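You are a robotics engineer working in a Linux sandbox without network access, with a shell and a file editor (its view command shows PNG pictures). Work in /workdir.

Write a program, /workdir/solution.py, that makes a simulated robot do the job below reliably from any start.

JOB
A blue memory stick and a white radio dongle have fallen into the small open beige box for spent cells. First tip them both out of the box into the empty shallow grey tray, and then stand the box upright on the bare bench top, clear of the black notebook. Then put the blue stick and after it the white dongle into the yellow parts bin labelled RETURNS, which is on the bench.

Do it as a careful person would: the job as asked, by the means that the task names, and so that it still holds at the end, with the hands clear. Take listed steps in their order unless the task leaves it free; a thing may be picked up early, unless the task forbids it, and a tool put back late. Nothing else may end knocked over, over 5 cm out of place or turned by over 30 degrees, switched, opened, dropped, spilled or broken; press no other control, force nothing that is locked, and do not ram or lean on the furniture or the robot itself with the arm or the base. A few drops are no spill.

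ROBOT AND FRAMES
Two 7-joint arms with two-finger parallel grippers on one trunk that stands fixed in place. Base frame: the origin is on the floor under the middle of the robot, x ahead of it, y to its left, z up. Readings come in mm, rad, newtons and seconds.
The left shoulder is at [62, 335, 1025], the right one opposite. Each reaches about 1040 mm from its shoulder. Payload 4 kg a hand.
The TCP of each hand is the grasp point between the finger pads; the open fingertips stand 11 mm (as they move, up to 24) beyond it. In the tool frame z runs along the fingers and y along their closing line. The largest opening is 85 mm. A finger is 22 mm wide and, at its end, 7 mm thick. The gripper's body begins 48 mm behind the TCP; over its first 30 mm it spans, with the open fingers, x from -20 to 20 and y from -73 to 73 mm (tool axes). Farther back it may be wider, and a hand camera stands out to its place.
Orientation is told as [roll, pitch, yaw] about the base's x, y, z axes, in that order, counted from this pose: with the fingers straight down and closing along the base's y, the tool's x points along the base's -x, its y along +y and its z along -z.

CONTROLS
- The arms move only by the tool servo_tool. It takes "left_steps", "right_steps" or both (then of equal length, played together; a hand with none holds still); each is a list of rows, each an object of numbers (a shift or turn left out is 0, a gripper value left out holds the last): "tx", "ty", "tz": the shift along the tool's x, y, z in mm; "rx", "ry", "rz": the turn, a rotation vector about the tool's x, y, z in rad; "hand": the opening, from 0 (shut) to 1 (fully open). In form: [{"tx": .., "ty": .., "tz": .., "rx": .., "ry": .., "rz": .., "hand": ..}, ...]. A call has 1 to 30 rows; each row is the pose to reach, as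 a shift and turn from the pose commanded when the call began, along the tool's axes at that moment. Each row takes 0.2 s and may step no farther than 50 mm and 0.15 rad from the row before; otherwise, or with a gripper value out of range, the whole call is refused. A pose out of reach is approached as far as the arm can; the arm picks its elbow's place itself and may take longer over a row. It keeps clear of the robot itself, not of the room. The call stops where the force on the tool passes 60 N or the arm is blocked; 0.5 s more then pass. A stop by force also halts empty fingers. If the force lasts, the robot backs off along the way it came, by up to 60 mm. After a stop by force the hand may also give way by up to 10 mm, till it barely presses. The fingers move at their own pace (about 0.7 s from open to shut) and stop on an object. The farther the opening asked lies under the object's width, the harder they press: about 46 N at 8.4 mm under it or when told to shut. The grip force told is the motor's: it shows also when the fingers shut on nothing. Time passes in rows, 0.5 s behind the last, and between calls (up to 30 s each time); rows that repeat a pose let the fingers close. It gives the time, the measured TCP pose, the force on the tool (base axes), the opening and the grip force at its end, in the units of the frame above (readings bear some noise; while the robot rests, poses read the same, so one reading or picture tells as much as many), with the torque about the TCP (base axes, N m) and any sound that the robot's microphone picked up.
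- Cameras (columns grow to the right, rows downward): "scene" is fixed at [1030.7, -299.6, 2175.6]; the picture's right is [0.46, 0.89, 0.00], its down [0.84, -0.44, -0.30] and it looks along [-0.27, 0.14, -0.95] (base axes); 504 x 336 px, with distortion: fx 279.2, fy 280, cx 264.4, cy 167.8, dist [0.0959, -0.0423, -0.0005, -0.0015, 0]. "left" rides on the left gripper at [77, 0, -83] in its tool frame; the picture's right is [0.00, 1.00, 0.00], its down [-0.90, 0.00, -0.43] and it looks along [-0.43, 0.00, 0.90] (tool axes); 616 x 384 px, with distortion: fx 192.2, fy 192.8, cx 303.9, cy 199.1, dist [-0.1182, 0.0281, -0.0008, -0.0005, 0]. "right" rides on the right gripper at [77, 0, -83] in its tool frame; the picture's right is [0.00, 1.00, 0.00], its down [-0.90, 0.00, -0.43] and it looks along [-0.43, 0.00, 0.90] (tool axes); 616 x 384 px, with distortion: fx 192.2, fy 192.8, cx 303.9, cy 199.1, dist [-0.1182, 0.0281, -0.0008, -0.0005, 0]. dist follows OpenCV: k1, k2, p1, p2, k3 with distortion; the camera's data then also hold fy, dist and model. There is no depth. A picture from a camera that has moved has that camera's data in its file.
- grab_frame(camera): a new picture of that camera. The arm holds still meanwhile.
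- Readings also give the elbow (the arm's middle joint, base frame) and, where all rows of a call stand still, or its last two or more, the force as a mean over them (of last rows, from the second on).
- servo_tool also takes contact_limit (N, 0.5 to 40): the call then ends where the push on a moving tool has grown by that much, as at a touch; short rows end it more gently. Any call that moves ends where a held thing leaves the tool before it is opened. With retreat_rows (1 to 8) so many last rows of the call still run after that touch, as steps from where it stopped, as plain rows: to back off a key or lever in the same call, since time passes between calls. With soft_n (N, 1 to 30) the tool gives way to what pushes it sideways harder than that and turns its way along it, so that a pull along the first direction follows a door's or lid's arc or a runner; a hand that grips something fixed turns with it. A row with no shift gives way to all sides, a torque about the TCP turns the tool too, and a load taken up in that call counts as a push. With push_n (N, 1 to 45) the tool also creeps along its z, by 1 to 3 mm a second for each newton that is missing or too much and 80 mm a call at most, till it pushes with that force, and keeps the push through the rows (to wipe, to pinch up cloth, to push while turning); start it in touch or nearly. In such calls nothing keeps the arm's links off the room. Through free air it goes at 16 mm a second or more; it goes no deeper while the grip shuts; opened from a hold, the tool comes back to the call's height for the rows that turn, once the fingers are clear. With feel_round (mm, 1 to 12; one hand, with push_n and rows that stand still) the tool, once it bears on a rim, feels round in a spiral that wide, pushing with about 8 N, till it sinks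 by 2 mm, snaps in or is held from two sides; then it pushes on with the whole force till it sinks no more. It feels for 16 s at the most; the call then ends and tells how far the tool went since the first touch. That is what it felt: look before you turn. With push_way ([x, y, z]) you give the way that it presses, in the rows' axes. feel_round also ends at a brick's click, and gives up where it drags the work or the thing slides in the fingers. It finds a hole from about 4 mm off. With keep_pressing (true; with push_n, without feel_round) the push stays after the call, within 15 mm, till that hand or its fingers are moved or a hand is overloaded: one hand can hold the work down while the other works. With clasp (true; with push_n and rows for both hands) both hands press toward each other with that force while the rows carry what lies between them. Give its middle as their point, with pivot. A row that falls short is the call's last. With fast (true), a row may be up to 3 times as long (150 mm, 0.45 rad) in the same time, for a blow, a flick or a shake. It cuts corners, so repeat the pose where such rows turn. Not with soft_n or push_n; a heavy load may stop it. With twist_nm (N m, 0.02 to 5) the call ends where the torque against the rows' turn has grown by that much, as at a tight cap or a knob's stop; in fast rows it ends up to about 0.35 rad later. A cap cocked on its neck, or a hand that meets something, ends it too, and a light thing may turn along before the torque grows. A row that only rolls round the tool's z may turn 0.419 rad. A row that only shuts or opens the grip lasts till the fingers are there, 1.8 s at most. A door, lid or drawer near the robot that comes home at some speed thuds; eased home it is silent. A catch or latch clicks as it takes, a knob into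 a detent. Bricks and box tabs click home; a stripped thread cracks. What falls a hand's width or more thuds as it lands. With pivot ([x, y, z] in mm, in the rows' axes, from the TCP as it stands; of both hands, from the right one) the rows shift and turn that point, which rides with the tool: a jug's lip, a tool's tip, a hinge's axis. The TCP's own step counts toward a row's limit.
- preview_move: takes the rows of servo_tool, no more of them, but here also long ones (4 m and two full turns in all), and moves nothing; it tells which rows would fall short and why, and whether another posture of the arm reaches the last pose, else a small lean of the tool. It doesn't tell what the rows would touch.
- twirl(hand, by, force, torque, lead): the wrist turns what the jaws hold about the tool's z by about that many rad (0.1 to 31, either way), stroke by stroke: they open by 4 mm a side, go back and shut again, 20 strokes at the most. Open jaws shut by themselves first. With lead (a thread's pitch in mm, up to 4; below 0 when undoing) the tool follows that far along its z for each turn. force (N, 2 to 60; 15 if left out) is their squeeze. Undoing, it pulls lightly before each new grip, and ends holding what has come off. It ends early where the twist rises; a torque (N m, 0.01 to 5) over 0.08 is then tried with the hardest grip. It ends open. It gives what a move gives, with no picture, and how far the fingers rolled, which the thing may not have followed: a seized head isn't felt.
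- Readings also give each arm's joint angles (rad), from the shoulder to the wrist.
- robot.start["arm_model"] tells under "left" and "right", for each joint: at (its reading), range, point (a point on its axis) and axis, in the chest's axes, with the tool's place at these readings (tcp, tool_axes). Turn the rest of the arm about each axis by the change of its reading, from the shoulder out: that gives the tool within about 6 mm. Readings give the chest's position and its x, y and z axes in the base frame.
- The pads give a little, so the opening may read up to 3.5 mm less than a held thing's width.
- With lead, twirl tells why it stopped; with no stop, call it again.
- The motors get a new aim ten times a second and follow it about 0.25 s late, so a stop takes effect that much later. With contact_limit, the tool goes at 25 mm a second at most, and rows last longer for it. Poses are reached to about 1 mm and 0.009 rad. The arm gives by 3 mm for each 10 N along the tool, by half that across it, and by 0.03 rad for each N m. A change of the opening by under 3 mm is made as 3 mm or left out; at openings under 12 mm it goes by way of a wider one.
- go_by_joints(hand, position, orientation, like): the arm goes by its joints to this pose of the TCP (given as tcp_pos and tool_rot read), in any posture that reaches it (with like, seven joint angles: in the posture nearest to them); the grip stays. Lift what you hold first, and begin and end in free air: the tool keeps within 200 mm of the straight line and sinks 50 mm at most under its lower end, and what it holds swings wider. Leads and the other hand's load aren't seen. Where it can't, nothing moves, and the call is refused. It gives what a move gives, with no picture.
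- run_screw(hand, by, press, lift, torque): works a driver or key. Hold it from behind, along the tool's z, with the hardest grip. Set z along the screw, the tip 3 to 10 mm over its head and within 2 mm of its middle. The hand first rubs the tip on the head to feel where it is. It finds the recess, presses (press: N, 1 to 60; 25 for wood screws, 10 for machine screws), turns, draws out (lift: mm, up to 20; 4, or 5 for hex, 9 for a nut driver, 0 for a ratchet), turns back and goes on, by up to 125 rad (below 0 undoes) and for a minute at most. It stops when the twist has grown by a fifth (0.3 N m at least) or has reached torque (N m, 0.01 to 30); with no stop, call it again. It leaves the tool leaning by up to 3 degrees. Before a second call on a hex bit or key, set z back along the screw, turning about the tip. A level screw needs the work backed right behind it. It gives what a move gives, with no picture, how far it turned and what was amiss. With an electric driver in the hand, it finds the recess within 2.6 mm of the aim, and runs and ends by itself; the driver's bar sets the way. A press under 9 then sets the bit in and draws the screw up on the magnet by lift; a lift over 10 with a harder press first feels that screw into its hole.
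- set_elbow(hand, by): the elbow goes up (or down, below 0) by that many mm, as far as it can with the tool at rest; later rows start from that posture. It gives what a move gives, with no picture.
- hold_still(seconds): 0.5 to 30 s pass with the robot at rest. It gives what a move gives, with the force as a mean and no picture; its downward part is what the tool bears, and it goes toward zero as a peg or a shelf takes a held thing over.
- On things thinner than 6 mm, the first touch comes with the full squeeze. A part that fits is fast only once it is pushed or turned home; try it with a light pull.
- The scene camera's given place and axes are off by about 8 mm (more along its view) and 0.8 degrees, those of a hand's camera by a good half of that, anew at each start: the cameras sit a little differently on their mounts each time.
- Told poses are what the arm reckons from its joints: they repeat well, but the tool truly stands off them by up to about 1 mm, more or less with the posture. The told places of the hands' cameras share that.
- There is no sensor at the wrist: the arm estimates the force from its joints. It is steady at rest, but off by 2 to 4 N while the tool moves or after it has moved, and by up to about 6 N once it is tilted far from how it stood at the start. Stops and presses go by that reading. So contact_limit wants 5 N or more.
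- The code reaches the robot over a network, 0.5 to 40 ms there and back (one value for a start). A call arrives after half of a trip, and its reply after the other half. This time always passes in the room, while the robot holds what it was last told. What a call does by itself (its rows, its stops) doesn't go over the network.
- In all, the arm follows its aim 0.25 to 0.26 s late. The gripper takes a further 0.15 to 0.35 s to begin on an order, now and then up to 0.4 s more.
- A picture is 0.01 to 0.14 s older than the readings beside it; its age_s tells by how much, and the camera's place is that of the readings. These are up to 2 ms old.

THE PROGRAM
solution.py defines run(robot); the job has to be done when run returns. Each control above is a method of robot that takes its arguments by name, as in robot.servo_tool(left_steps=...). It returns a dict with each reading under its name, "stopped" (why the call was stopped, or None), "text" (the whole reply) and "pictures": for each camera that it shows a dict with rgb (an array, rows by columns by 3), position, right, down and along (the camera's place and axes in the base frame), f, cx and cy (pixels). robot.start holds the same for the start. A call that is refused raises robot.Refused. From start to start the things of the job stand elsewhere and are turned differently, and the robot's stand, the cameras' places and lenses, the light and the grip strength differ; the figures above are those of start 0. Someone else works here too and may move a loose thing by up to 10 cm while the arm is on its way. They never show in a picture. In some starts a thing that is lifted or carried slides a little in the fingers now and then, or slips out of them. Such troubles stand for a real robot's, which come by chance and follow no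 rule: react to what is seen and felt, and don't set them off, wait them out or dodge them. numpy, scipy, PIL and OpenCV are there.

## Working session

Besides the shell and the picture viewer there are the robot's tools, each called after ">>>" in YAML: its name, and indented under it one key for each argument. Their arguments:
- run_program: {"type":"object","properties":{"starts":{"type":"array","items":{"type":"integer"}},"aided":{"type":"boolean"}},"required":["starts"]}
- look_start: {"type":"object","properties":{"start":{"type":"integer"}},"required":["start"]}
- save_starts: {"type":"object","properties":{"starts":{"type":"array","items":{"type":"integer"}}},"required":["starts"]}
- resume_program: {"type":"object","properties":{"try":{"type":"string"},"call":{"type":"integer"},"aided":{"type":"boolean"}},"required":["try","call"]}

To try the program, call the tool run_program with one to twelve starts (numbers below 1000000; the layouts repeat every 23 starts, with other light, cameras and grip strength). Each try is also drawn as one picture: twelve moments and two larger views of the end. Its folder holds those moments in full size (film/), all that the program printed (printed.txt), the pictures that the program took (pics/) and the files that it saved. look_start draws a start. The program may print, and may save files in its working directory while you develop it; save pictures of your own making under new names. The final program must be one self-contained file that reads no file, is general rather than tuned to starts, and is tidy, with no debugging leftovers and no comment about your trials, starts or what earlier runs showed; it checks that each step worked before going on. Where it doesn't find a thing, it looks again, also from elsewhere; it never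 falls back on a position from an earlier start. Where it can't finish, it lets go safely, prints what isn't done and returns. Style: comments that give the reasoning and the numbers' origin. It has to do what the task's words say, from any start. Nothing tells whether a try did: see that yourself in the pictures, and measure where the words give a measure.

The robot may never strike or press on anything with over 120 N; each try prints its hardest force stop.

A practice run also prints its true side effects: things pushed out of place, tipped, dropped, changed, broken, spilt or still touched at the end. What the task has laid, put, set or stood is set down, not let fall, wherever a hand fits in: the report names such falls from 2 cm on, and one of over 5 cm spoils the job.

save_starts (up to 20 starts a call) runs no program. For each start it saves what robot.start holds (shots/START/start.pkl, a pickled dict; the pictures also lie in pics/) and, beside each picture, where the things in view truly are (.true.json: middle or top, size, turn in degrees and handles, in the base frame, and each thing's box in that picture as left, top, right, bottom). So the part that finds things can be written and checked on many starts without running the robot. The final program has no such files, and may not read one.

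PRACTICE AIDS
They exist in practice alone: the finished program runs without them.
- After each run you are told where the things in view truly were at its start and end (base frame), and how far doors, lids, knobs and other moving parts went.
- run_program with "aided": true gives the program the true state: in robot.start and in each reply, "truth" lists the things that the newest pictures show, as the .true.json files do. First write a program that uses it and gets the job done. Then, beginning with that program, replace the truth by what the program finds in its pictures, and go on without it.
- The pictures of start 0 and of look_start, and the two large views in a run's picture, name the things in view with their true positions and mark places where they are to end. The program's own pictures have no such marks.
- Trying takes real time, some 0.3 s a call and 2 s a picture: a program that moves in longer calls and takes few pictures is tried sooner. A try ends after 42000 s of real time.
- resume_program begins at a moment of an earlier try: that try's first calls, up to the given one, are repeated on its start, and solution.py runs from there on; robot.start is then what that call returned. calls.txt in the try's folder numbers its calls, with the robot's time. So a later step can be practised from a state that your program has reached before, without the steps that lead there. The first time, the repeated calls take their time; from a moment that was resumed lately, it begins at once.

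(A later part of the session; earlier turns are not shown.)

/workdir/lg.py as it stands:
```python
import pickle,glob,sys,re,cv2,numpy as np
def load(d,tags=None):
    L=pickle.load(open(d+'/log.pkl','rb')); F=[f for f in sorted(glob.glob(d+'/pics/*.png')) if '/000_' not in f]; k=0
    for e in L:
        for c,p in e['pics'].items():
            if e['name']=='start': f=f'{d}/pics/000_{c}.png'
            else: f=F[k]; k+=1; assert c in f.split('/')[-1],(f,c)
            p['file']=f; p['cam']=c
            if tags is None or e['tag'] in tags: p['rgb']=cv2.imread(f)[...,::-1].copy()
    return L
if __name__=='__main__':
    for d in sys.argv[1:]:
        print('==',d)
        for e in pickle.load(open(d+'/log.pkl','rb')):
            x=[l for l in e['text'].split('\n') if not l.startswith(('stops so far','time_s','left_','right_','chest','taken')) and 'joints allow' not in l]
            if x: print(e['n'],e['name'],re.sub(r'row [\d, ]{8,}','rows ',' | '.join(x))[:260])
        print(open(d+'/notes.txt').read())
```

```bash
cd /workdir && cat src/i_job.py
```

```text
# ---------------------------------------------------------------------------------------------
# The box: tipping it out and standing it on the bench
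# ---------------------------------------------------------------------------------------------
# The box is held by its long walls, high up and toward its back, where the palm clears the rim.
BOX_GRIP = (-14, 0, 38)

# The course of a pour: the box's tilt, the height of its lowest point over the bench (the tray's
# rim is at 14), and how far its lip stays short of the aim. Between 90 and 128 degrees the items
# slide out; then the box draws back from whatever may still lean on its lip.
POUR = [(75, 45, 24), (90, 20, 34), (108, 18, 36), (128, 18, 36),
        (128, 25, 46), (122, 55, 46), (80, 60, 24)]


def pouring(aim, twist, tilt, height, short):
    """The box's pose in a pour along the x axis of `aim`. Twisted on its own axis, it pours over
    a corner of its rim, which funnels both items to one spot."""
    lip = np.array([BOX[0] / 2 - 3, -np.sign(twist) * (BOX[1] / 2 - 3), BOX[2]])
    tipped = turn("y", tilt) @ turn("z", twist) @ shift(*-lip)
    lowest = apply(tipped, corners(BOX - [4, 4, 0], (0, 0, BOX[2] / 2)))[:, 2].min()
    return aim @ shift(-short, 0, height - lowest) @ tipped


def backed_off(grasp):
    return shift(z=25) @ grasp @ shift(z=-55)


class BoxWork(Workplace):

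    def __init__(self, robot):
        super().__init__(robot)
        self.porter = "left"    # the hand that works the box
        self.aims = []          # those of the pours begun so far
        self.poured = False

    def plan_pours(self, hand, grip):
        """Pours as (cost, aim, twist), the best first: along the tray and at its middle, with
        room for box and hand, with leeway in the joints, and unlike those tried before."""
        tray, plans = self.places["tray"], []
        points = np.vstack([hand_points(BOX[1]), apply(inverse(grip), outside_of("box"))])
        blocks = self.standing(["tray", "box"]) + self.clutter()
        for heading, twist in itertools.product(range(0, 360, 10), (-38, -24, 24, 38)):
            for ahead, aside in ((0, 0), (12, 0), (6, -13), (6, 13)):
                aim = level(*tray[:2, 3], self.bench, heading) @ shift(ahead, aside)
                poses = [pouring(aim, twist, *stage) @ grip for stage in POUR]
                ease = leeway(hand, poses)
                room = clearances(poses[:5], points, blocks).min() if ease > 0 else 0
                if room > 5:
                    cost = (abs(wrap(heading - yaw_of(tray), 180)) / 2 + 38 - abs(twist)
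                            + 2 * np.hypot(ahead, aside) + 3 * max(20 - room, 0)
                            + 60 * max(0.25 - ease, 0)
                            + 30 * sum(apart(aim, tried)[1] < 15 for tried in self.aims))
                    plans.append((cost, aim, twist))
                if room > 20 or ease < -0.1:
                    break
        dbg("plans", hand, len(plans), min([p[0] for p in plans], default=0))  # dev
        return sorted(plans, key=lambda plan: plan[0])

    def porters(self):
        """The hands in the order in which they try for the box: the nearer one first, unless the
        other can pour much better."""
        def cost(hand):
            plans = [(0,)] if self.poured else self.plan_pours(hand, tool(BOX_GRIP, 0, -48))
            far = SIDE[hand] * self.places["box"][1, 3] < 0
            return (plans[0][0] if plans else np.inf) + 30 * far
        return sorted(SIDE, key=cost)

    def approach_box(self):
        """Brings a hand in front of the box, and gives the grasp and the box's pose in it. For a
        pour the hand must lean far back, to stay above the bench when the box is tipped."""
        box, blocks = self.places["box"], self.bench_top() + self.standing(["box"])
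        pitches = (-35, -20, 0, 20) if self.poured else (-50, -48, -46, -44, -42, -35)
        for hand, pitch, flip in itertools.product(self.porters(), pitches, (0, 180)):
            grip = tool(BOX_GRIP, 0, pitch)
            grasp = box @ turn("z", flip) @ grip
            before = backed_off(grasp)
            high = within_reach(hand, shift(z=self.bench + 240 - before[2, 3]) @ before)
            if (clearances([before, grasp], hand_points(FULL_OPEN), blocks).min() > 6
                    and leeway(hand, [high, before, grasp]) > 0.02):
                # So near the shoulder a long straight move would wind up the first joint.
                for each in SIDE:
                    self.rest(each)
                self.grip(hand, FULL_OPEN)
                self.by_joints(hand, high)
                if self.go(hand, before, [grasp, shift(z=32) @ grasp]):
                    self.porter = hand
                    dbg("grasp", hand, pitch, flip)  # dev
                    return grasp, inverse(grip)
        raise Setback("no hand finds a way to the box")

    def take_box(self):
        self.locate("box", "left" if self.places["box"][1, 3] > 0 else "right")
        grasp, held = self.approach_box()
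        hand, box = self.porter, self.places["box"]
        SPY.tag = "boxpre"  # dev
        # The rim shows at a grazing angle from here, but well enough to tell if it has been moved.
        seen, score = fit_rim([self.look(hand)], BOX, box)
        dbg("pre", score, apart(seen, box)[0])  # dev
        if score < 0.35 or apart(seen, box)[0] > 9:
            raise Setback("the box is no longer where it was")
        bumped = self.slide(hand, grasp, contact_limit=BUMP)
        if bumped or abs(self.grip(hand, BOX[1] - 9) - BOX[1]) > 4:
            self.release_box()
            raise Setback("the fingers missed the box")
        self.loads[hand] = "box", held
        self.slide(hand, shift(z=32) @ grasp)

    def held_box(self):
        """Looks how the box sits in the fingers by now; gives the tool's pose in its frame."""
        tool_pose, held = self.pose(self.porter), self.loads[self.porter][1]
        SPY.tag = "held"  # dev
        seen, score = fit_back_wall(self.look(self.porter), tool_pose @ held)
        check_held(seen, score, apart(seen, tool_pose @ held))  # dev
        # The fit is good to about 3 mm; less than that is no slide.
        if score > 0.5 and apart(seen, tool_pose @ held)[0] > 3:
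            self.loads[self.porter] = "box", inverse(tool_pose) @ seen
        return inverse(self.loads[self.porter][1])

    def release_box(self):
        self.loads.pop(self.porter, None)
        self.grip(self.porter, FULL_OPEN)
        self.straight(self.porter, backed_off(self.pose(self.porter)), 12)

    def pour(self):
        hand = self.porter
        self.held_box()
        if self.bin_seems_moved(self.locate("tray", hand)):
            self.locate("bin", hand)
        grip = self.held_box()
        for _, aim, twist in self.plan_pours(hand, grip)[:15]:
            poses = [pouring(aim, twist, *stage) @ grip for stage in POUR]
            if self.go(hand, poses[0], poses[1:], self.clutter()):
                break
        else:
            raise Setback(f"the {hand} hand finds no way to pour into the tray")
        self.aims.append(aim)
        dbg("pour", yaw_of(aim) % 360, twist, wrap(yaw_of(aim) - yaw_of(self.places["tray"]), 180), apply(inverse(aim), self.places["tray"][:3, 3])[:2], leeway(hand, poses))  # dev
        for last, stage in zip(POUR, POUR[1:]):
            self.poured = stage[0] > 90 or self.poured
            # While the items slide, the box turns by 1.5 degrees a row: they come out gently.
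            grip, angle = self.held_box(), 1.5 if stage[0] > last[0] >= 90 else 4.0
            marks = [pouring(aim, twist, *between) @ grip
                     for between in np.linspace(last, stage, 4)[1:]]
            self.drive(hand, chain([self.pose(hand), *marks], 6, angle))

    def carry_box_aside(self):
        """Brings the box over a bare part of the bench, out of the way of the work at tray and
        bin; gives the pose in which it is to stand."""
        hand, grip, (plane, room) = self.porter, self.held_box(), self.bare
        spots, room = plane[::12, ::12].reshape(-1, 3), room[::12, ::12].ravel()
        points, blocks, plans = self.bulk(hand), self.standing() + self.clutter(), []
        room = np.minimum(room, gaps(spots, blocks))
        aside = gaps(spots, self.standing(["notebook"]))
        merits = np.minimum(room, 100) + np.minimum(aside, 200) / 3
        # The box's corners lie 57 mm from its middle.
        for k, yaw in itertools.product(np.flatnonzero(room > 60), range(-90, 91, 15)):
            stand = level(*spots[k, :2], self.bench, yaw)
            ease = leeway(hand, [stand @ grip, backed_off(stand @ grip)])
            hand_room = clearances([stand @ grip], points, blocks)[0] if ease > 0.08 else 0
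            if hand_room > 10:
                plans.append((merits[k] + min(hand_room, 40) / 2 + 60 * min(ease, 0.3)
                              - 0.05 * abs(yaw) - 0.03 * apart(stand, self.pose(hand))[0], stand))
        # Where there is room, the box travels upright and low, as one carries any open box.
        box = self.pose(hand) @ inverse(grip)
        upright = level(*box[:2, 3], self.bench + 40, swing_and_yaw(self.pose(hand))[1]) @ grip
        if clearances([upright], points, blocks)[0] > 12 and leeway(hand, [upright]) > 0.1:
            self.go(hand, upright, avoid=self.clutter())
        for _, stand in sorted(plans, key=lambda plan: -plan[0])[:8]:
            if self.go(hand, shift(z=35) @ stand @ grip, [stand @ grip], self.clutter()):
                dbg("spot", stand[:3, 3], yaw_of(stand), len(plans))  # dev
                return stand
        raise Setback(f"the {hand} hand finds no bare place for the box")

    def stand_box(self):
        if not self.loads:
            self.take_box()
        hand, stand = self.porter, self.carry_box_aside()
        grip = self.held_box()
        # The box is levelled where it hangs, and then lowered until the bench bears it.
        height = (self.pose(hand) @ inverse(grip))[2, 3] - self.bench
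        marks = [self.pose(hand)] + [shift(z=z) @ stand @ grip for z in (min(height, 15), -12)]
        touched = self.drive(hand, chain(marks, 2.0, 1.0), contact_limit=TOUCH)
        self.places["box"] = self.pose(hand) @ inverse(grip)
        dbg("down", touched, self.places["box"][2, 3] - self.bench)  # dev
        if not touched:
            raise Setback("the box has not met the bench")
        self.release_box()
        self.locate("box", hand)
        box, notebook = self.places["box"], block(self.places["notebook"], NOTEBOOK)
        if abs(box[2, 3] - self.bench) > 6 or clearances([box], outside_of("box"), [notebook]) < 15:
            raise Setback("the box does not stand clear on the bare bench")
        self.rest(hand)


# ---------------------------------------------------------------------------------------------
# The stick and the dongle
# ---------------------------------------------------------------------------------------------
def underside(name, pose):
    """The heights of an item's lowest corner and of the highest one on its lower face."""
    heights = np.sort(apply(pose, corners(BODY[name]))[:, 2])
    return heights[0], heights[3]


class Job(BoxWork):

    @property
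    def picker(self):
        """The hand that works the items: the one on the bin's side."""
        return "left" if self.places["bin"][1, 3] > 0 else "right"

    def items_in_tray(self, hand):
        """Four close views from all round show how the items lie, and the tray exactly. With the
        box in the hand they are taken from higher up."""
        height = 195 if hand in self.loads else 140
        for _ in range(3):
            last = self.places["tray"][:2, 3]
            SPY.tag = "items"  # dev
            views = self.look_down(hand, last, height, [(60, 0), (15, 65), (-25, 0), (15, -65)])
            tray = find_tray(views, self.bench, last, np.array([30, 30]))
            check("tray", tray)  # dev
            if tray is not None:
                self.places["tray"], self.bench = tray, tray[2, 3] - RIM_GLOW
                found = find_items(views, tray @ shift(z=TRAY_FLOOR - RIM_GLOW), TRAY[:2] / 2)
                for name in BODY: check(name, found.get(name))  # dev
                return found
            self.locate("tray", hand)
        raise Setback("the tray does not show in the close views")

    def items_in_bin(self):
        """Both views are taken from over the bin's floor, so that its walls hide none of it."""
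        bin_pose = self.places["bin"]
        SPY.tag = "inbin"  # dev
        views = self.look_down(self.picker, bin_pose[:2, 3], 265, [(55, -25), (40, 30)])
        found = find_items(views, bin_pose @ shift(z=BIN_FLOOR), BIN[:2] / 2 - BIN_WALL)
        for name in BODY: check(name, found.get(name))  # dev
        self.places.update(found)
        return found

    def items_on_bench(self, place):
        """Items that have fallen near this place, beside tray and bin."""
        SPY.tag = "stray"  # dev
        views = self.look_down(self.picker, place, 190, [(70, 0), (20, 75), (-30, 0), (20, -75)])
        for view in views:
            view.hide(apply(self.places["bin"], skin(BIN, (0, 0, BIN[2] / 2), 30)), 2)
        found = find_items(views, level(*place[:2], self.bench), np.array([90, 90]))
        for name in BODY: check(name, found.get(name))  # dev
        return found

    def tip_out(self):
        if not self.poured:
            if not self.loads:
                self.take_box()
            self.pour()
        found = self.items_in_tray(self.porter)
        for name, pose in found.items(): dbg("landed", name, apply(inverse(self.aims[-1]), pose[:3, 3]), wrap(yaw_of(pose) - yaw_of(self.aims[-1]), 180))  # dev
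        # One that lies well off the tray's floor has the other under it.
        piled = any(underside(*item)[1] > self.bench + TRAY_FLOOR + 5 for item in found.items())
        if len(found) < 2 and not piled:
            self.poured = False
            raise Setback("stick and dongle are not both in the tray")

    def ground_under(self, name):
        for support, height in (("tray", TRAY_FLOOR), ("notebook", NOTEBOOK[2])):
            if self.lies_in(name, support):
                return self.bench + height
        return self.bench

    def pinch(self, name, others):
        """Picks an item up between the fingertips; tells whether they had room for that. Next to
        a high wall the hand leans away from it."""
        hand, item = self.picker, self.places[name]
        blocks = walls(self.places["tray"] @ shift(z=-RIM_GLOW), TRAY, TRAY_WALL)
        blocks += [solid(self.places[other], BODY[other]) for other in others]
        around = self.standing(["tray", "notebook"])
        options = [option for option in pinches(name, item, self.ground_under(name), blocks)
                   if option[1] > 0][:40]
        for lean, option in itertools.product((0, 15, -15, 30, -30), options):
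            merit, room, pinch, opening, width = option
            tips = shift(z=tip_length(width))
            leaning = (shift(z=FINGER[0] / 2 * np.sin(np.radians(abs(lean))))
                       @ pinch @ tips @ turn("y", lean) @ inverse(tips))
            now = self.pose(hand)
            for grasp in sorted([leaning, leaning @ turn("z", 180)], key=lambda g: apart(g, now)[1]):
                above = shift(z=35) @ grasp
                if (clearances([above, grasp], hand_points(opening), around).min() > 6
                        and leeway(hand, [above, grasp]) > 0.03):
                    self.grip(hand, opening)
                    if self.go(hand, above, [grasp]):
                        dbg("pinch", name, lean, merit, room, opening, width)  # dev
                        self.close_on(name, grasp, opening, width)
                        return True
        return False

    def close_on(self, name, grasp, opening, width):
        hand = self.picker
        self.slide(hand, shift(z=16) @ grasp)
        if self.slide(hand, grasp, 2.0, contact_limit=TOUCH):
            dbg("touch", self.pose(hand)[2, 3] - grasp[2, 3])  # dev
            if self.pose(hand)[2, 3] - grasp[2, 3] > 2:
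                raise Setback(f"a finger came down on something beside the {name}")
            self.straight(hand, shift(z=2) @ self.pose(hand))
        grasp = self.pose(hand)
        # The fingers are told only a little less than the width: squeezed hard, so small a thing
        # would shoot away if it slipped.
        for aim in np.arange(width - 3.5, 0, -3.5):
            self.grip(hand, aim)
            dbg("closed", aim, self.opening(hand), self.readings[hand + "_grasp_force"])  # dev
            if self.squeezes(hand):
                break
        else:
            self.grip(hand, opening)
            raise Setback(f"the fingers missed the {name}")
        self.loads[hand] = name, inverse(grasp) @ self.places[name]
        self.slide(hand, shift(z=35) @ grasp, 10)

    def set_down(self, down):
        """Lowers the held item to the pose `down` until it touches, lets go and rises again."""
        hand, above = self.picker, self.pose(self.picker)
        name, held = self.loads[hand]
        bumped = self.slide(hand, shift(z=22) @ down, 10, contact_limit=BUMP)
        if bumped or not self.slide(hand, shift(z=-12) @ down, 1.5, contact_limit=TOUCH):
            self.slide(hand, above)
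            raise Setback(f"the {name} has not come down where it should")
        dbg("down", self.pose(hand)[2, 3] - down[2, 3])  # dev
        self.places[name] = self.pose(hand) @ held
        del self.loads[hand]
        self.grip(hand, self.opening(hand) + 8)
        self.slide(hand, above, 15)

    def go_over(self, container, floor, blocks, rise, stances):
        """Goes over the place in the bin or the tray where the hand and its item have most room,
        and gives the hand's pose down there."""
        hand, poses = self.picker, []
        points = np.vstack([self.bulk(hand), hand_points(self.opening(hand) + 8)])
        points = points[points[:, 2] > -135]
        for yaw, pitch in stances:
            height = floor - apply(tool((0, 0, 0), yaw, pitch), points)[:, 2].min()
            poses += [self.places[container] @ tool((x, y, height), yaw, pitch)
                      for x in np.linspace(-0.26, 0.26, 7) * SIZES[container][0]
                      for y in np.linspace(-0.2, 0.2, 13) * SIZES[container][1]]
        room = np.concatenate([clearances(some, points, blocks)
                               for some in np.split(np.array(poses), len(stances))])
        for k in np.argsort(-room)[:100]:
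            down, above = poses[k], shift(z=rise) @ poses[k]
            if room[k] > 2 and leeway(hand, [above, down]) > 0.05 and self.go(hand, above, [down]):
                dbg("place", room[k], six_of(inverse(self.places[container]) @ down @ DOWN))  # dev
                return down
        raise Setback(f"the hand finds no way into the {container}")

    def go_over_bin(self):
        """The hand is wider than the bin and its camera stands far out, so it fits in only when
        it is turned askew and pitched a little."""
        blocks = bin_walls(self.places["bin"])
        if self.loads[self.picker][0] == "dongle":
            blocks.append(solid(self.places["stick"], BODY["stick"] + [30, 10, 20]))
        stances = list(itertools.product((50, 65, 115, 130, 230, 245, 295, 310), (8, 14)))
        return self.go_over("bin", BIN_FLOOR, blocks, 140, stances)

    def lay_aside(self, other):
        """Lays the held item down in the tray, well away from the other one."""
        blocks = walls(self.places["tray"], TRAY, TRAY_WALL) + self.standing(["tray"])
        blocks.append(solid(self.places[other], BODY[other] + 10))
        stances = [(yaw, 0) for yaw in range(0, 360, 30)]
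        self.set_down(self.go_over("tray", TRAY_FLOOR - RIM_GLOW, blocks, 40, stances))

    def draw_inward(self, name):
        """Draws an item out of a corner of the tray with the shut fingertips on its top."""
        hand, item = self.picker, self.places[name]
        inward = self.places["tray"][:2, 3] - item[:2, 3]
        top = apply(item, corners(BODY[name]))[:, 2].max()
        self.grip(hand, 0)
        for yaw in yaw_of(item) + np.array([0, 180, 90, 270]):
            press = tool((*item[:2, 3], top + tip_length(0)), yaw)
            if (clearances([press], self.bulk(hand), self.standing(["tray"]))[0] > 6
                    and self.go(hand, shift(z=15) @ press, [press])):
                self.slide(hand, shift(z=-8) @ press, 1.0, contact_limit=TOUCH)
                drawn = shift(*(18 * inward / np.linalg.norm(inward))) @ self.pose(hand)
                self.slide(hand, drawn, 3, contact_limit=BUMP)
                self.slide(hand, shift(z=35) @ self.pose(hand))
                return

    def search(self, name):
        """Looks for an item: in the tray, and, if it has slipped, round the place where it did.
        Gives the other items that lie with it."""
        self.grip(self.picker, FULL_OPEN)
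        last = self.places.get(name, self.places["tray"])[:2, 3]
        ring = [last + 130 * np.array(way) for way in ((0, -1), (-1, 0), (0, 1), (1, 0))]
        looks = [lambda: self.items_in_tray(self.picker), self.items_in_bin]
        looks += [lambda place=place: self.items_on_bench(place) for place in (last, *ring)]
        for look in looks:
            found = look()
            if name in found:
                self.places.update(found)
                return found.keys() - {name}
        raise Trouble(f"I can't find the {name}")

    def covered(self, name, other):
        """Whether the other item lies on this one."""
        under = apply(self.places[name], skin(BODY[name], gap=3)) + [0, 0, 3]
        higher = underside(other, self.places[other])[1] > underside(name, self.places[name])[1] + 3
        return higher and gaps(under, [solid(self.places[other], BODY[other])]).min() < 0

    def take_item(self, name):
        """Picks the item up, and first makes room round it if need be. Tells whether it is in
        the hand: it is not if it lies in the bin already."""
        for _ in range(4):
            others = self.search(name)
            if self.lies_in(name, "bin"):
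                return False
            if not any(self.covered(name, other) for other in others) and self.pinch(name, others):
                return True
            touching = [other for other in others if apart(self.places[name], self.places[other])[0] < 45]
            if touching and self.pinch(touching[0], [name]):
                self.lay_aside(name)
            else:
                self.draw_inward(name)
        raise Trouble(f"the fingers have no room at the {name}")

    def put_in_bin(self, name):
        hand = self.picker
        if self.loads and self.loads[hand][0] != name:
            self.lay_aside(name)
        self.locate("bin", hand)
        if not self.loads and not self.take_item(name):
            return
        down = self.go_over_bin()
        SPY.tag = "overbin"  # dev
        if self.bin_seems_moved([self.look(hand)]):
            raise Setback("the bin is no longer where it was")
        self.set_down(down)
        self.grip(hand, FULL_OPEN)
        if name not in self.items_in_bin():
            raise Setback(f"the {name} does not show in the bin")

    def persist(self, step, *arguments):
        """Tries a step up to six times. After a setback the empty hands go back to their rest."""
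        for _ in range(6):
            try:
                return step(*arguments)
            except (Setback, self.robot.Refused) as setback:
                print(f"Setback: {setback}.")
                dbg("SETBACK", setback)  # dev
                for hand in SIDE.keys() - self.loads.keys():
                    self.rest(hand)
        raise Trouble("six tries at it have failed")

    def let_go(self):
        """Lowers whatever is held until it touches, opens, and takes the hands away."""
        for hand in list(self.loads):
            lowest = apply(self.pose(hand), self.bulk(hand))[:, 2].min()
            down = shift(z=self.bench - lowest - 5) @ self.pose(hand)
            self.straight(hand, down, 4, contact_limit=TOUCH)
            self.grip(hand, self.opening(hand) + 15)
            del self.loads[hand]
        for hand in SIDE:
            self.rest(hand)


def run(robot):
    job = Job(robot)
    steps = [("look over the bench", job.survey),
             ("tip stick and dongle into the tray", job.tip_out),
             ("stand the box on the bare bench", job.stand_box),
             ("put the stick into the bin", job.put_in_bin, "stick"),
             ("put the dongle into the bin", job.put_in_bin, "dongle")]
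    try:
        while steps:
            job.persist(*steps[0][1:])
            steps.pop(0)
        print("The job is done.")
    except (Trouble, robot.Refused) as trouble:
        print(f"Stopped: {trouble}. Not done: " + "; ".join(step[0] for step in steps) + ".")
        SPY.tag = "end"  # dev
        for camera in ("scene", "left", "right"): robot.grab_frame(camera=camera)  # dev
    try:
        job.let_go()
    except robot.Refused as refusal:
        print(f"The hands could not be taken back to their rest: {refusal}")
```

```bash
cd /workdir && cat src/c_motion.py src/d_plan.py src/z_spy.py sm.sh
```

```text
# ---------------------------------------------------------------------------------------------
# Room for the hand
# ---------------------------------------------------------------------------------------------
def tip_length(opening):
    """How far the fingertips stand beyond the TCP: they swing on 57 mm links, from 11 mm when
    open to 24 mm when nearly shut."""
    return min(24.3, np.sqrt(57.15 ** 2 - (opening / 2 - 4.9) ** 2) - 32.0)


def hand_points(opening):
    """Points on the outside of hand and wrist in the tool frame, measured from side views."""
    tip, half = tip_length(opening), opening / 2
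    parts = []
    for side in (-1, 1):
        parts.append(skin((*FINGER, 37), (0, side * (half + FINGER[1] / 2), tip - 18.5)))
        # The outer link runs from the finger's root out to the knuckle.
        root, knuckle = (half + 24, tip - 44), (63 + 0.125 * opening, -72)
        for y, z in np.linspace(root, knuckle, 9):
            parts.append([[x, side * y, z] for x in (-14, 0, 14)])
        parts.append([[x, side * y, -82] for x in (-14, 14) for y in (45, 58)])
    parts.append(skin((40, 76, 52), (0, 0, -74), 19))                    # palm
    parts.append(skin((22, 30, 40), (-45, 0, -101)))                     # block facing the camera
    parts.append(apply(shift(80, 0, -98) @ turn("y", -25), skin((27, 28, 27), gap=7)))  # camera
    parts.append(skin((45, 92, 28), (63, 0, -162), 16))                  # housing on the wrist
    angles = np.radians(np.arange(0, 360, 30))
    for back, radius in [(b, 39) for b in range(100, 240, 20)] + [(b, 55) for b in (260, 310, 350)]:
        parts.append(np.c_[radius * np.cos(angles), radius * np.sin(angles), np.full(12, -back)])
    return np.vstack(parts)


def block(pose, size, foot=(0, 0, 0)):
    """An obstacle: a block that stands at `foot` in the frame `pose`."""
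    return inverse(pose @ shift(*foot) @ shift(z=size[2] / 2)), np.asarray(size) / 2


def walls(pose, size, thickness):
    length, width, height = size
    x, y = (length - thickness) / 2, (width - thickness) / 2
    return ([block(pose, (length, thickness, height), (0, s * y, 0)) for s in (-1, 1)]
            + [block(pose, (thickness, width, height), (s * x, 0, 0)) for s in (-1, 1)])


def bin_walls(pose):
    return walls(pose, BIN, BIN_WALL)[:2] + [
        block(pose, (BIN_WALL, BIN[1], BIN_FRONT), ((BIN_WALL - BIN[0]) / 2, 0, 0)),
        block(pose, (BIN_LEDGE, BIN[1], BIN[2]), ((BIN[0] - BIN_LEDGE) / 2, 0, 0))]


def gaps(points, blocks):
    """Each point's distance from the nearest block, below 0 inside one."""
    nearest = np.full(np.shape(points)[:-1], np.inf)
    for into, half in blocks:
        beyond = np.abs(apply(into, points)) - half
        outside = np.linalg.norm(np.maximum(beyond, 0), axis=-1)
        nearest = np.minimum(nearest, outside + np.minimum(beyond.max(-1), 0))
    return nearest


def clearances(poses, points, blocks):
    """For each pose, the least gap between the points that ride on it and the blocks."""
    poses = np.asarray(poses)
    placed = points @ poses[:, :3, :3].transpose(0, 2, 1) + poses[:, None, :3, 3]
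    return gaps(placed, blocks).min(1)


# ---------------------------------------------------------------------------------------------
# Moving the arms
# ---------------------------------------------------------------------------------------------
ROW_MM, ROW_DEGREES = 35.0, 7.0     # a row may step 50 mm and 8.6 degrees
CALL_ROWS = 30


def swing_and_yaw(pose):
    """Splits a tool's orientation into a yaw and, after it, a lean (rotation vector)."""
    fingers = pose[:3, 2]
    axis = np.cross([0, 0, -1.0], fingers)
    sine = np.linalg.norm(axis)
    swing = axis * np.arctan2(sine, -fingers[2]) / max(sine, 1e-9)
    return swing, yaw_of(nudge(np.r_[0, 0, 0, -swing]) @ pose @ DOWN)


def wrist_offset(hand, pose):
    return pose[:3, 3] - WRIST_BACK * pose[:3, 2] - SHOULDER[hand]


def within_reach(hand, pose, slack=0.0):
    """The pose, moved level toward the shoulder or away from it as far as the arm demands."""
    offset = wrist_offset(hand, pose)
    radius = np.hypot(*offset[:2])
    limits = np.add(ARM_REACH, [slack, -slack])
    nearest, farthest = np.sqrt(np.maximum(limits ** 2 - offset[2] ** 2, 0))
    return shift(*(offset[:2] * (np.clip(radius, nearest, farthest) / radius - 1))) @ pose


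def posture(hand, pose):
    """The joint angles (rad) that give this pose with the elbow at its highest."""
    offset = wrist_offset(hand, pose)
    heading = np.arctan2(offset[1], offset[0])
    cosine = (offset @ offset - UPPER_ARM ** 2 - FOREARM ** 2) / (2 * UPPER_ARM * FOREARM)
    bend = np.arccos(np.clip(cosine, -1, 1))
    lean = (np.arctan2(np.hypot(*offset[:2]), offset[2])
            - np.arctan2(FOREARM * np.sin(bend), UPPER_ARM + FOREARM * np.cos(bend)))
    wrist = Rotation.from_euler("ZY", [heading, lean + bend]).as_matrix().T @ pose[:3, :3]
    twist, roll = np.arctan2(wrist[1, 2], wrist[0, 2]), np.arctan2(-wrist[2, 1], wrist[2, 0])
    side = SIDE[hand]
    return np.array([-side * heading, lean, 0, bend, side * twist,
                     np.arccos(np.clip(wrist[2, 2], -1, 1)), side * roll])


def leeway(hand, poses):
    """How far (rad) the joints stay from their ends (arm_model) on a way through these poses."""
    angles = np.abs(np.unwrap([posture(hand, pose) for pose in poses], axis=0))
    return min(3.05 - angles[:, [4, 6]].max(), 2.04 - angles[:, 5].max(),
               2.53 - angles[:, 3].max(), angles[:, 3].min() - 0.2)


def line(start, end, step=ROW_MM, angle=ROW_DEGREES):
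    """Rows from start (left out) to end: straight, and turning the short way."""
    six = six_of(inverse(start) @ end)
    distance, degrees = apart(start, end)
    count = int(np.ceil(max(distance / step, degrees / angle, 1e-6)))
    return [start @ nudge(six * k / count) for k in range(1, count + 1)]


def chain(poses, step=ROW_MM, angle=ROW_DEGREES):
    return [row for a, b in zip(poses, poses[1:]) for row in line(a, b, step, angle)]


class Arms:
    """The robot's readings and its moves, in poses of the base frame."""

    def __init__(self, robot):
        self.robot = robot
        self.readings = robot.start

    def pose(self, hand):
        axes = Rotation.from_euler("xyz", self.readings[hand + "_tool_rot"]).as_matrix()
        return frame(self.readings[hand + "_tcp_pos"], axes) @ DOWN

    def opening(self, hand):
        return float(np.clip(self.readings[hand + "_grip_width"], 0, FULL_OPEN))

    def squeezes(self, hand):
        """Whether the fingers press on something: about 15 N or more if so, under 2 N if not."""
        return self.readings[hand + "_grasp_force"] > 6 and self.opening(hand) > 3

    def _sixes(self, hand, poses):
        """The poses as shifts and turns from the tool's own. The turns run on past half a turn,
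        since the robot goes from row to row by their difference."""
        back, sixes = inverse(self.pose(hand)), [np.zeros(6)]
        for pose in poses:
            six = six_of(back @ pose)
            other = six[3:] * (1 - 2 * np.pi / max(np.linalg.norm(six[3:]), 1e-9))
            six[3:] = min(six[3:], other, key=lambda v: np.linalg.norm(v - sixes[-1][3:]))
            sixes.append(six)
        return sixes

    @staticmethod
    def _steps(hand, sixes):
        names = ("tx", "ty", "tz", "rx", "ry", "rz")
        return {hand + "_steps": [dict(zip(names, map(float, six))) for six in sixes]}

    def can_follow(self, hand, rows):
        """Asks the robot whether every row is in reach. A preview takes long rows, too."""
        sixes = self._sixes(hand, rows)
        picked = np.unique(np.linspace(1, len(rows), CALL_ROWS).round().astype(int))
        try:
            reply = self.robot.preview_move(**self._steps(hand, [sixes[k] for k in picked]))
        except self.robot.Refused:
            return False
        return "fall short" not in reply["text"]

    def follow(self, hand, rows, **options):
        """Runs the rows and one more at rest; gives the reason if the robot stopped early."""
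        rows = list(rows) + [rows[-1]]
        while rows:
            sixes, steps, done = self._sixes(hand, rows), [], 0
            for a, b in zip(sixes, sixes[1:]):
                size = max(np.linalg.norm((b - a)[:3]) / 49, np.linalg.norm((b - a)[3:]) / 0.148)
                parts = list(np.linspace(a, b, int(size) + 2)[1:])
                if steps and len(steps) + len(parts) > CALL_ROWS:
                    break
                steps, done = steps + parts, done + 1
            rows = rows[done:]
            self.readings = self.robot.servo_tool(**self._steps(hand, steps), **options)
            if self.readings["stopped"]:
                return self.readings["stopped"]
        return None

    def straight(self, hand, goal, step=ROW_MM, **options):
        return self.follow(hand, line(self.pose(hand), goal, step), **options)

    def grip(self, hand, opening):
        """Drives the fingers toward an opening (mm) and gives the one that they reach."""
        row = {"hand": float(np.clip(opening / FULL_OPEN, 0, 1))}
        self.readings = self.robot.servo_tool(**{hand + "_steps": [row, row]})
        return self.opening(hand)

    def by_joints(self, hand, goal):
        """Goes to a pose in free air and brings the elbow up, wherever it has drifted."""
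        self.readings = self.robot.go_by_joints(
            hand=hand, position=goal[:3, 3].tolist(), like=posture(hand, goal).tolist(),
            orientation=Rotation.from_matrix((goal @ DOWN)[:3, :3]).as_euler("xyz").tolist())

    def wound_yaws(self, hand, pose):
        """The yaws at which the last joint can give this orientation, the likelier first. That
        joint turns 350 degrees; its gap lies where the camera faces the shoulder."""
        offset = wrist_offset(hand, pose)
        middle = np.degrees(np.arctan2(offset[1], offset[0])) + 180 * SIDE[hand]
        off = wrap(swing_and_yaw(pose)[1] - middle)
        return [middle + off] + ([middle + off - 360 * np.sign(off)] if abs(off) > 150 else [])

    def wound_yaw_now(self, hand):
        pose = self.pose(hand)
        offset = wrist_offset(hand, pose)
        last_joint = np.degrees(self.readings[hand + "_joint angles"][6])
        expected = np.degrees(np.arctan2(offset[1], offset[0])) + SIDE[hand] * (180 - last_joint)
        return expected + wrap(swing_and_yaw(pose)[1] - expected)

    def ways(self, hand, goal):
        """Ways to the goal, as rows: straight first, then over ever higher cruising levels."""
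        start = self.pose(hand)
        (swing0, _), (swing1, _) = swing_and_yaw(start), swing_and_yaw(goal)
        yaw0 = self.wound_yaw_now(hand)
        for yaw1 in sorted(self.wound_yaws(hand, goal), key=lambda yaw: abs(yaw - yaw0)):
            top = max(start[2, 3], goal[2, 3])
            for height in [None] + [top + rise for rise in (0, 40, 80, 130, 180)]:
                a, b = start[:3, 3].copy(), goal[:3, 3].copy()
                if height is not None:
                    a[2] = b[2] = height
                turning = abs(yaw1 - yaw0) + np.degrees(np.linalg.norm(swing1 - swing0))
                count = int(np.ceil(max(np.linalg.norm(b - a) / ROW_MM, turning / ROW_DEGREES, 1)))
                cruise = []
                for t in np.linspace(0, 1, count + 1):
                    lean = nudge(np.r_[a + t * (b - a), swing0 + t * (swing1 - swing0)])
                    pose = lean @ turn("z", yaw0 + t * (yaw1 - yaw0)) @ DOWN
                    cruise.append(pose if height is None else within_reach(hand, pose))
                marks = [start] + [pose for pose in cruise if min(
                    sum(apart(pose, start)), sum(apart(pose, goal))) > 0.5] + [goal]
                yield chain(marks, ROW_MM + 5, ROW_DEGREES + 0.8)

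    def route(self, hand, goal, points, blocks, then=(), margin=15.0):
        """The first way to the goal that keeps the points off the blocks and that the arm can
        follow, with the rows `then` after it; None if there is none."""
        start = self.pose(hand)
        # Where the way begins or ends near a block, it need only keep that much room.
        ends = [min(margin, *clearances([start, goal], points, [b]) - 2.0) for b in blocks]
        asked = 0
        for rows in self.ways(hand, goal):
            dense = chain([start] + rows, 12.0, 4.0)
            if all(clearances(dense, points, [b]).min() >= end for b, end in zip(blocks, ends)):
                if self.can_follow(hand, rows + list(then)):
                    return rows
                asked += 1
                if asked == 4:
                    break
        return None


# ---------------------------------------------------------------------------------------------
# Choosing a pinch on the stick or the dongle
# ---------------------------------------------------------------------------------------------
def solid(pose, size):
    """An obstacle: a block round the origin of `pose`."""
    return inverse(pose), np.asarray(size) / 2


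def pinches(name, pose, ground, blocks):
    """Pinches from above as (merit, room, tool pose, opening, width), the best first. `room` is
    the least gap that the fingers keep while they come down and while they shut."""
    size = BODY[name]
    up = int(np.argmax(np.abs(pose[2, :3])))
    found = []
    for across in {0, 1, 2} - {up}:
        along = 3 - up - across
        heading = np.degrees(np.arctan2(pose[1, across], pose[0, across])) - 90
        flat = level(*pose[:3, 3], heading)
        width = np.ptp(apply(inverse(flat) @ pose, corners(size))[:, 1])
        axis = apply(inverse(flat) @ pose, np.eye(3)[along])
        slope = axis[2] / axis[0]
        # A pinch across a slanting axis meets only edges; one from end to end meets the plug.
        flaw = 8 * abs(pose[2, across]) + (1.5 if across == 0 else 0)
        for opening in width + np.array([4.0, 6.0, 9.0, 13.0]):
            reach = (opening - width) / 2 + FINGER[1]
            sweep = np.vstack([skin((FINGER[0], reach, 0), (0, side * (width + reach) / 2, z), 2.4)
                               for side in (-1, 1) for z in (0, 7, 14)])
            for offset in np.arange(-1, 1.01, 0.125) * (size[along] / 2 + 1):
                inward = np.clip(offset, 4 - size[along] / 2, size[along] / 2 - 4)
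                top = pose[2, 3] + slope * inward + size[up] / 2
                for tips in {max(ground + 1.8, top - depth) for depth in (12.0, 7.0, 5.0)}:
                    place = flat @ shift(offset, 0, tips - pose[2, 3])
                    room = min((opening - width) / 2, clearances([place], sweep, blocks)[0])
                    merit = (min(room, 2.0) * 2 + min(room, 5.0) + 0.6 * min(top - tips, 7.0)
                             - 0.008 * offset ** 2 - 0.03 * abs(offset) - flaw)
                    grasp = place @ shift(z=tip_length(width)) @ DOWN
                    found.append((merit, room, grasp, opening, width))
    return sorted(found, key=lambda pinch: -pinch[0])


# ======================= development only =======================
import pickle as _pk, time as _time, traceback as _tb
class Spy:
    def __init__(s,r):
        s.r=r; s.start=r.start; s.Refused=r.Refused; s.log=[]; s.T={}; s.state={}; s.tag=''; s.n=0; s.note(r.start,'start',{})
    def note(s,rep,name,k):
        s.seen={t['name']:t for t in rep.get('truth',[])}; s.T.update(s.seen)
        if 'time_s' in rep: s.state={a:b for a,b in rep.items() if a not in('pictures','truth','text','arm_model')}
        if name!='preview_move':
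            s.log.append(dict(n=getattr(s,'n',0),name=name,tag=s.tag,state=s.state,seen=s.seen,truth=dict(s.T),stopped=rep.get('stopped'),text=rep.get('text'),opts={a:b for a,b in k.items() if 'steps' not in a},
              pics={c:{a:b for a,b in p.items() if a!='rgb'} for c,p in rep['pictures'].items()}))
        elif 'fall short' in rep['text']: s.log.append(dict(n=s.n,name=name,tag=s.tag,text=rep['text'],pics={}))
    def __getattr__(s,name):
        f=getattr(s.r,name)
        def g(**k):
            s.n+=1; rep=f(**k); s.note(rep,name,k); return rep
        return g
_run=run
def run(robot):
    global SPY
    SPY=Spy(robot); t0=_time.process_time()
    try: _run(SPY)
    finally:
        _pk.dump(SPY.log,open('log.pkl','wb')); open('notes.txt','w').write('\n'.join(NOTES)+f'\ncpu {_time.process_time()-t0:.0f}\n')
NOTES=[]
def dbg(*a):
    if 'SPY' in globals(): NOTES.append(f"[{SPY.n}] "+' '.join(str(np.round(x,2).tolist()) if isinstance(x,(np.ndarray,float,np.floating)) else str(x) for x in a))
NAMES={'box':'spent cell box','tray':'flashed board tray','bin':'parts bin','stick':'memory stick','dongle':'radio dongle','notebook':'notebook'}
def check(n,p):
    t=SPY.T.get(NAMES[n])
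    if p is None: dbg('SEE',n,'none',*([t['centre']] if t else []))
    elif t is None: dbg('see',n,p[:3,3])
    elif n in BODY: dbg('see',n,p[:3,3]-t['centre'],'slope/roll',Rotation.from_matrix(p[:3,:3]).as_euler('ZYX',degrees=True)[1:].round(),t['foot_top_z'])
    else: dbg('see',n,p[:3,3]-[*t['centre'][:2],t['foot_top_z'][0]],wrap(yaw_of(p)-t['yaw']-(90 if n in('bin','notebook') else 0),360 if n=='bin' else 180))
def check_held(p,score,a):
    t=SPY.T.get(NAMES['box'])
    dbg('held',score,a[0],*([apply(p,[0,0,30])-t['centre'],np.degrees(np.arccos(p[2,2]))-t['tilt']] if t else []))
#!/bin/bash
# short summary of a batch: sm.sh 015
for d in /workdir/runs/$1_start*; do echo "== ${d##*_} $(grep -c . $d/calls.txt) $(tail -1 $d/notes.txt)"; python3 /workdir/lg.py $d | grep -E -e "${2:-SETB|slip|landed|pour |servo_tool|go_by|touch|pinch}" | grep -v 'as was asked' | cut -c1-170; done
```

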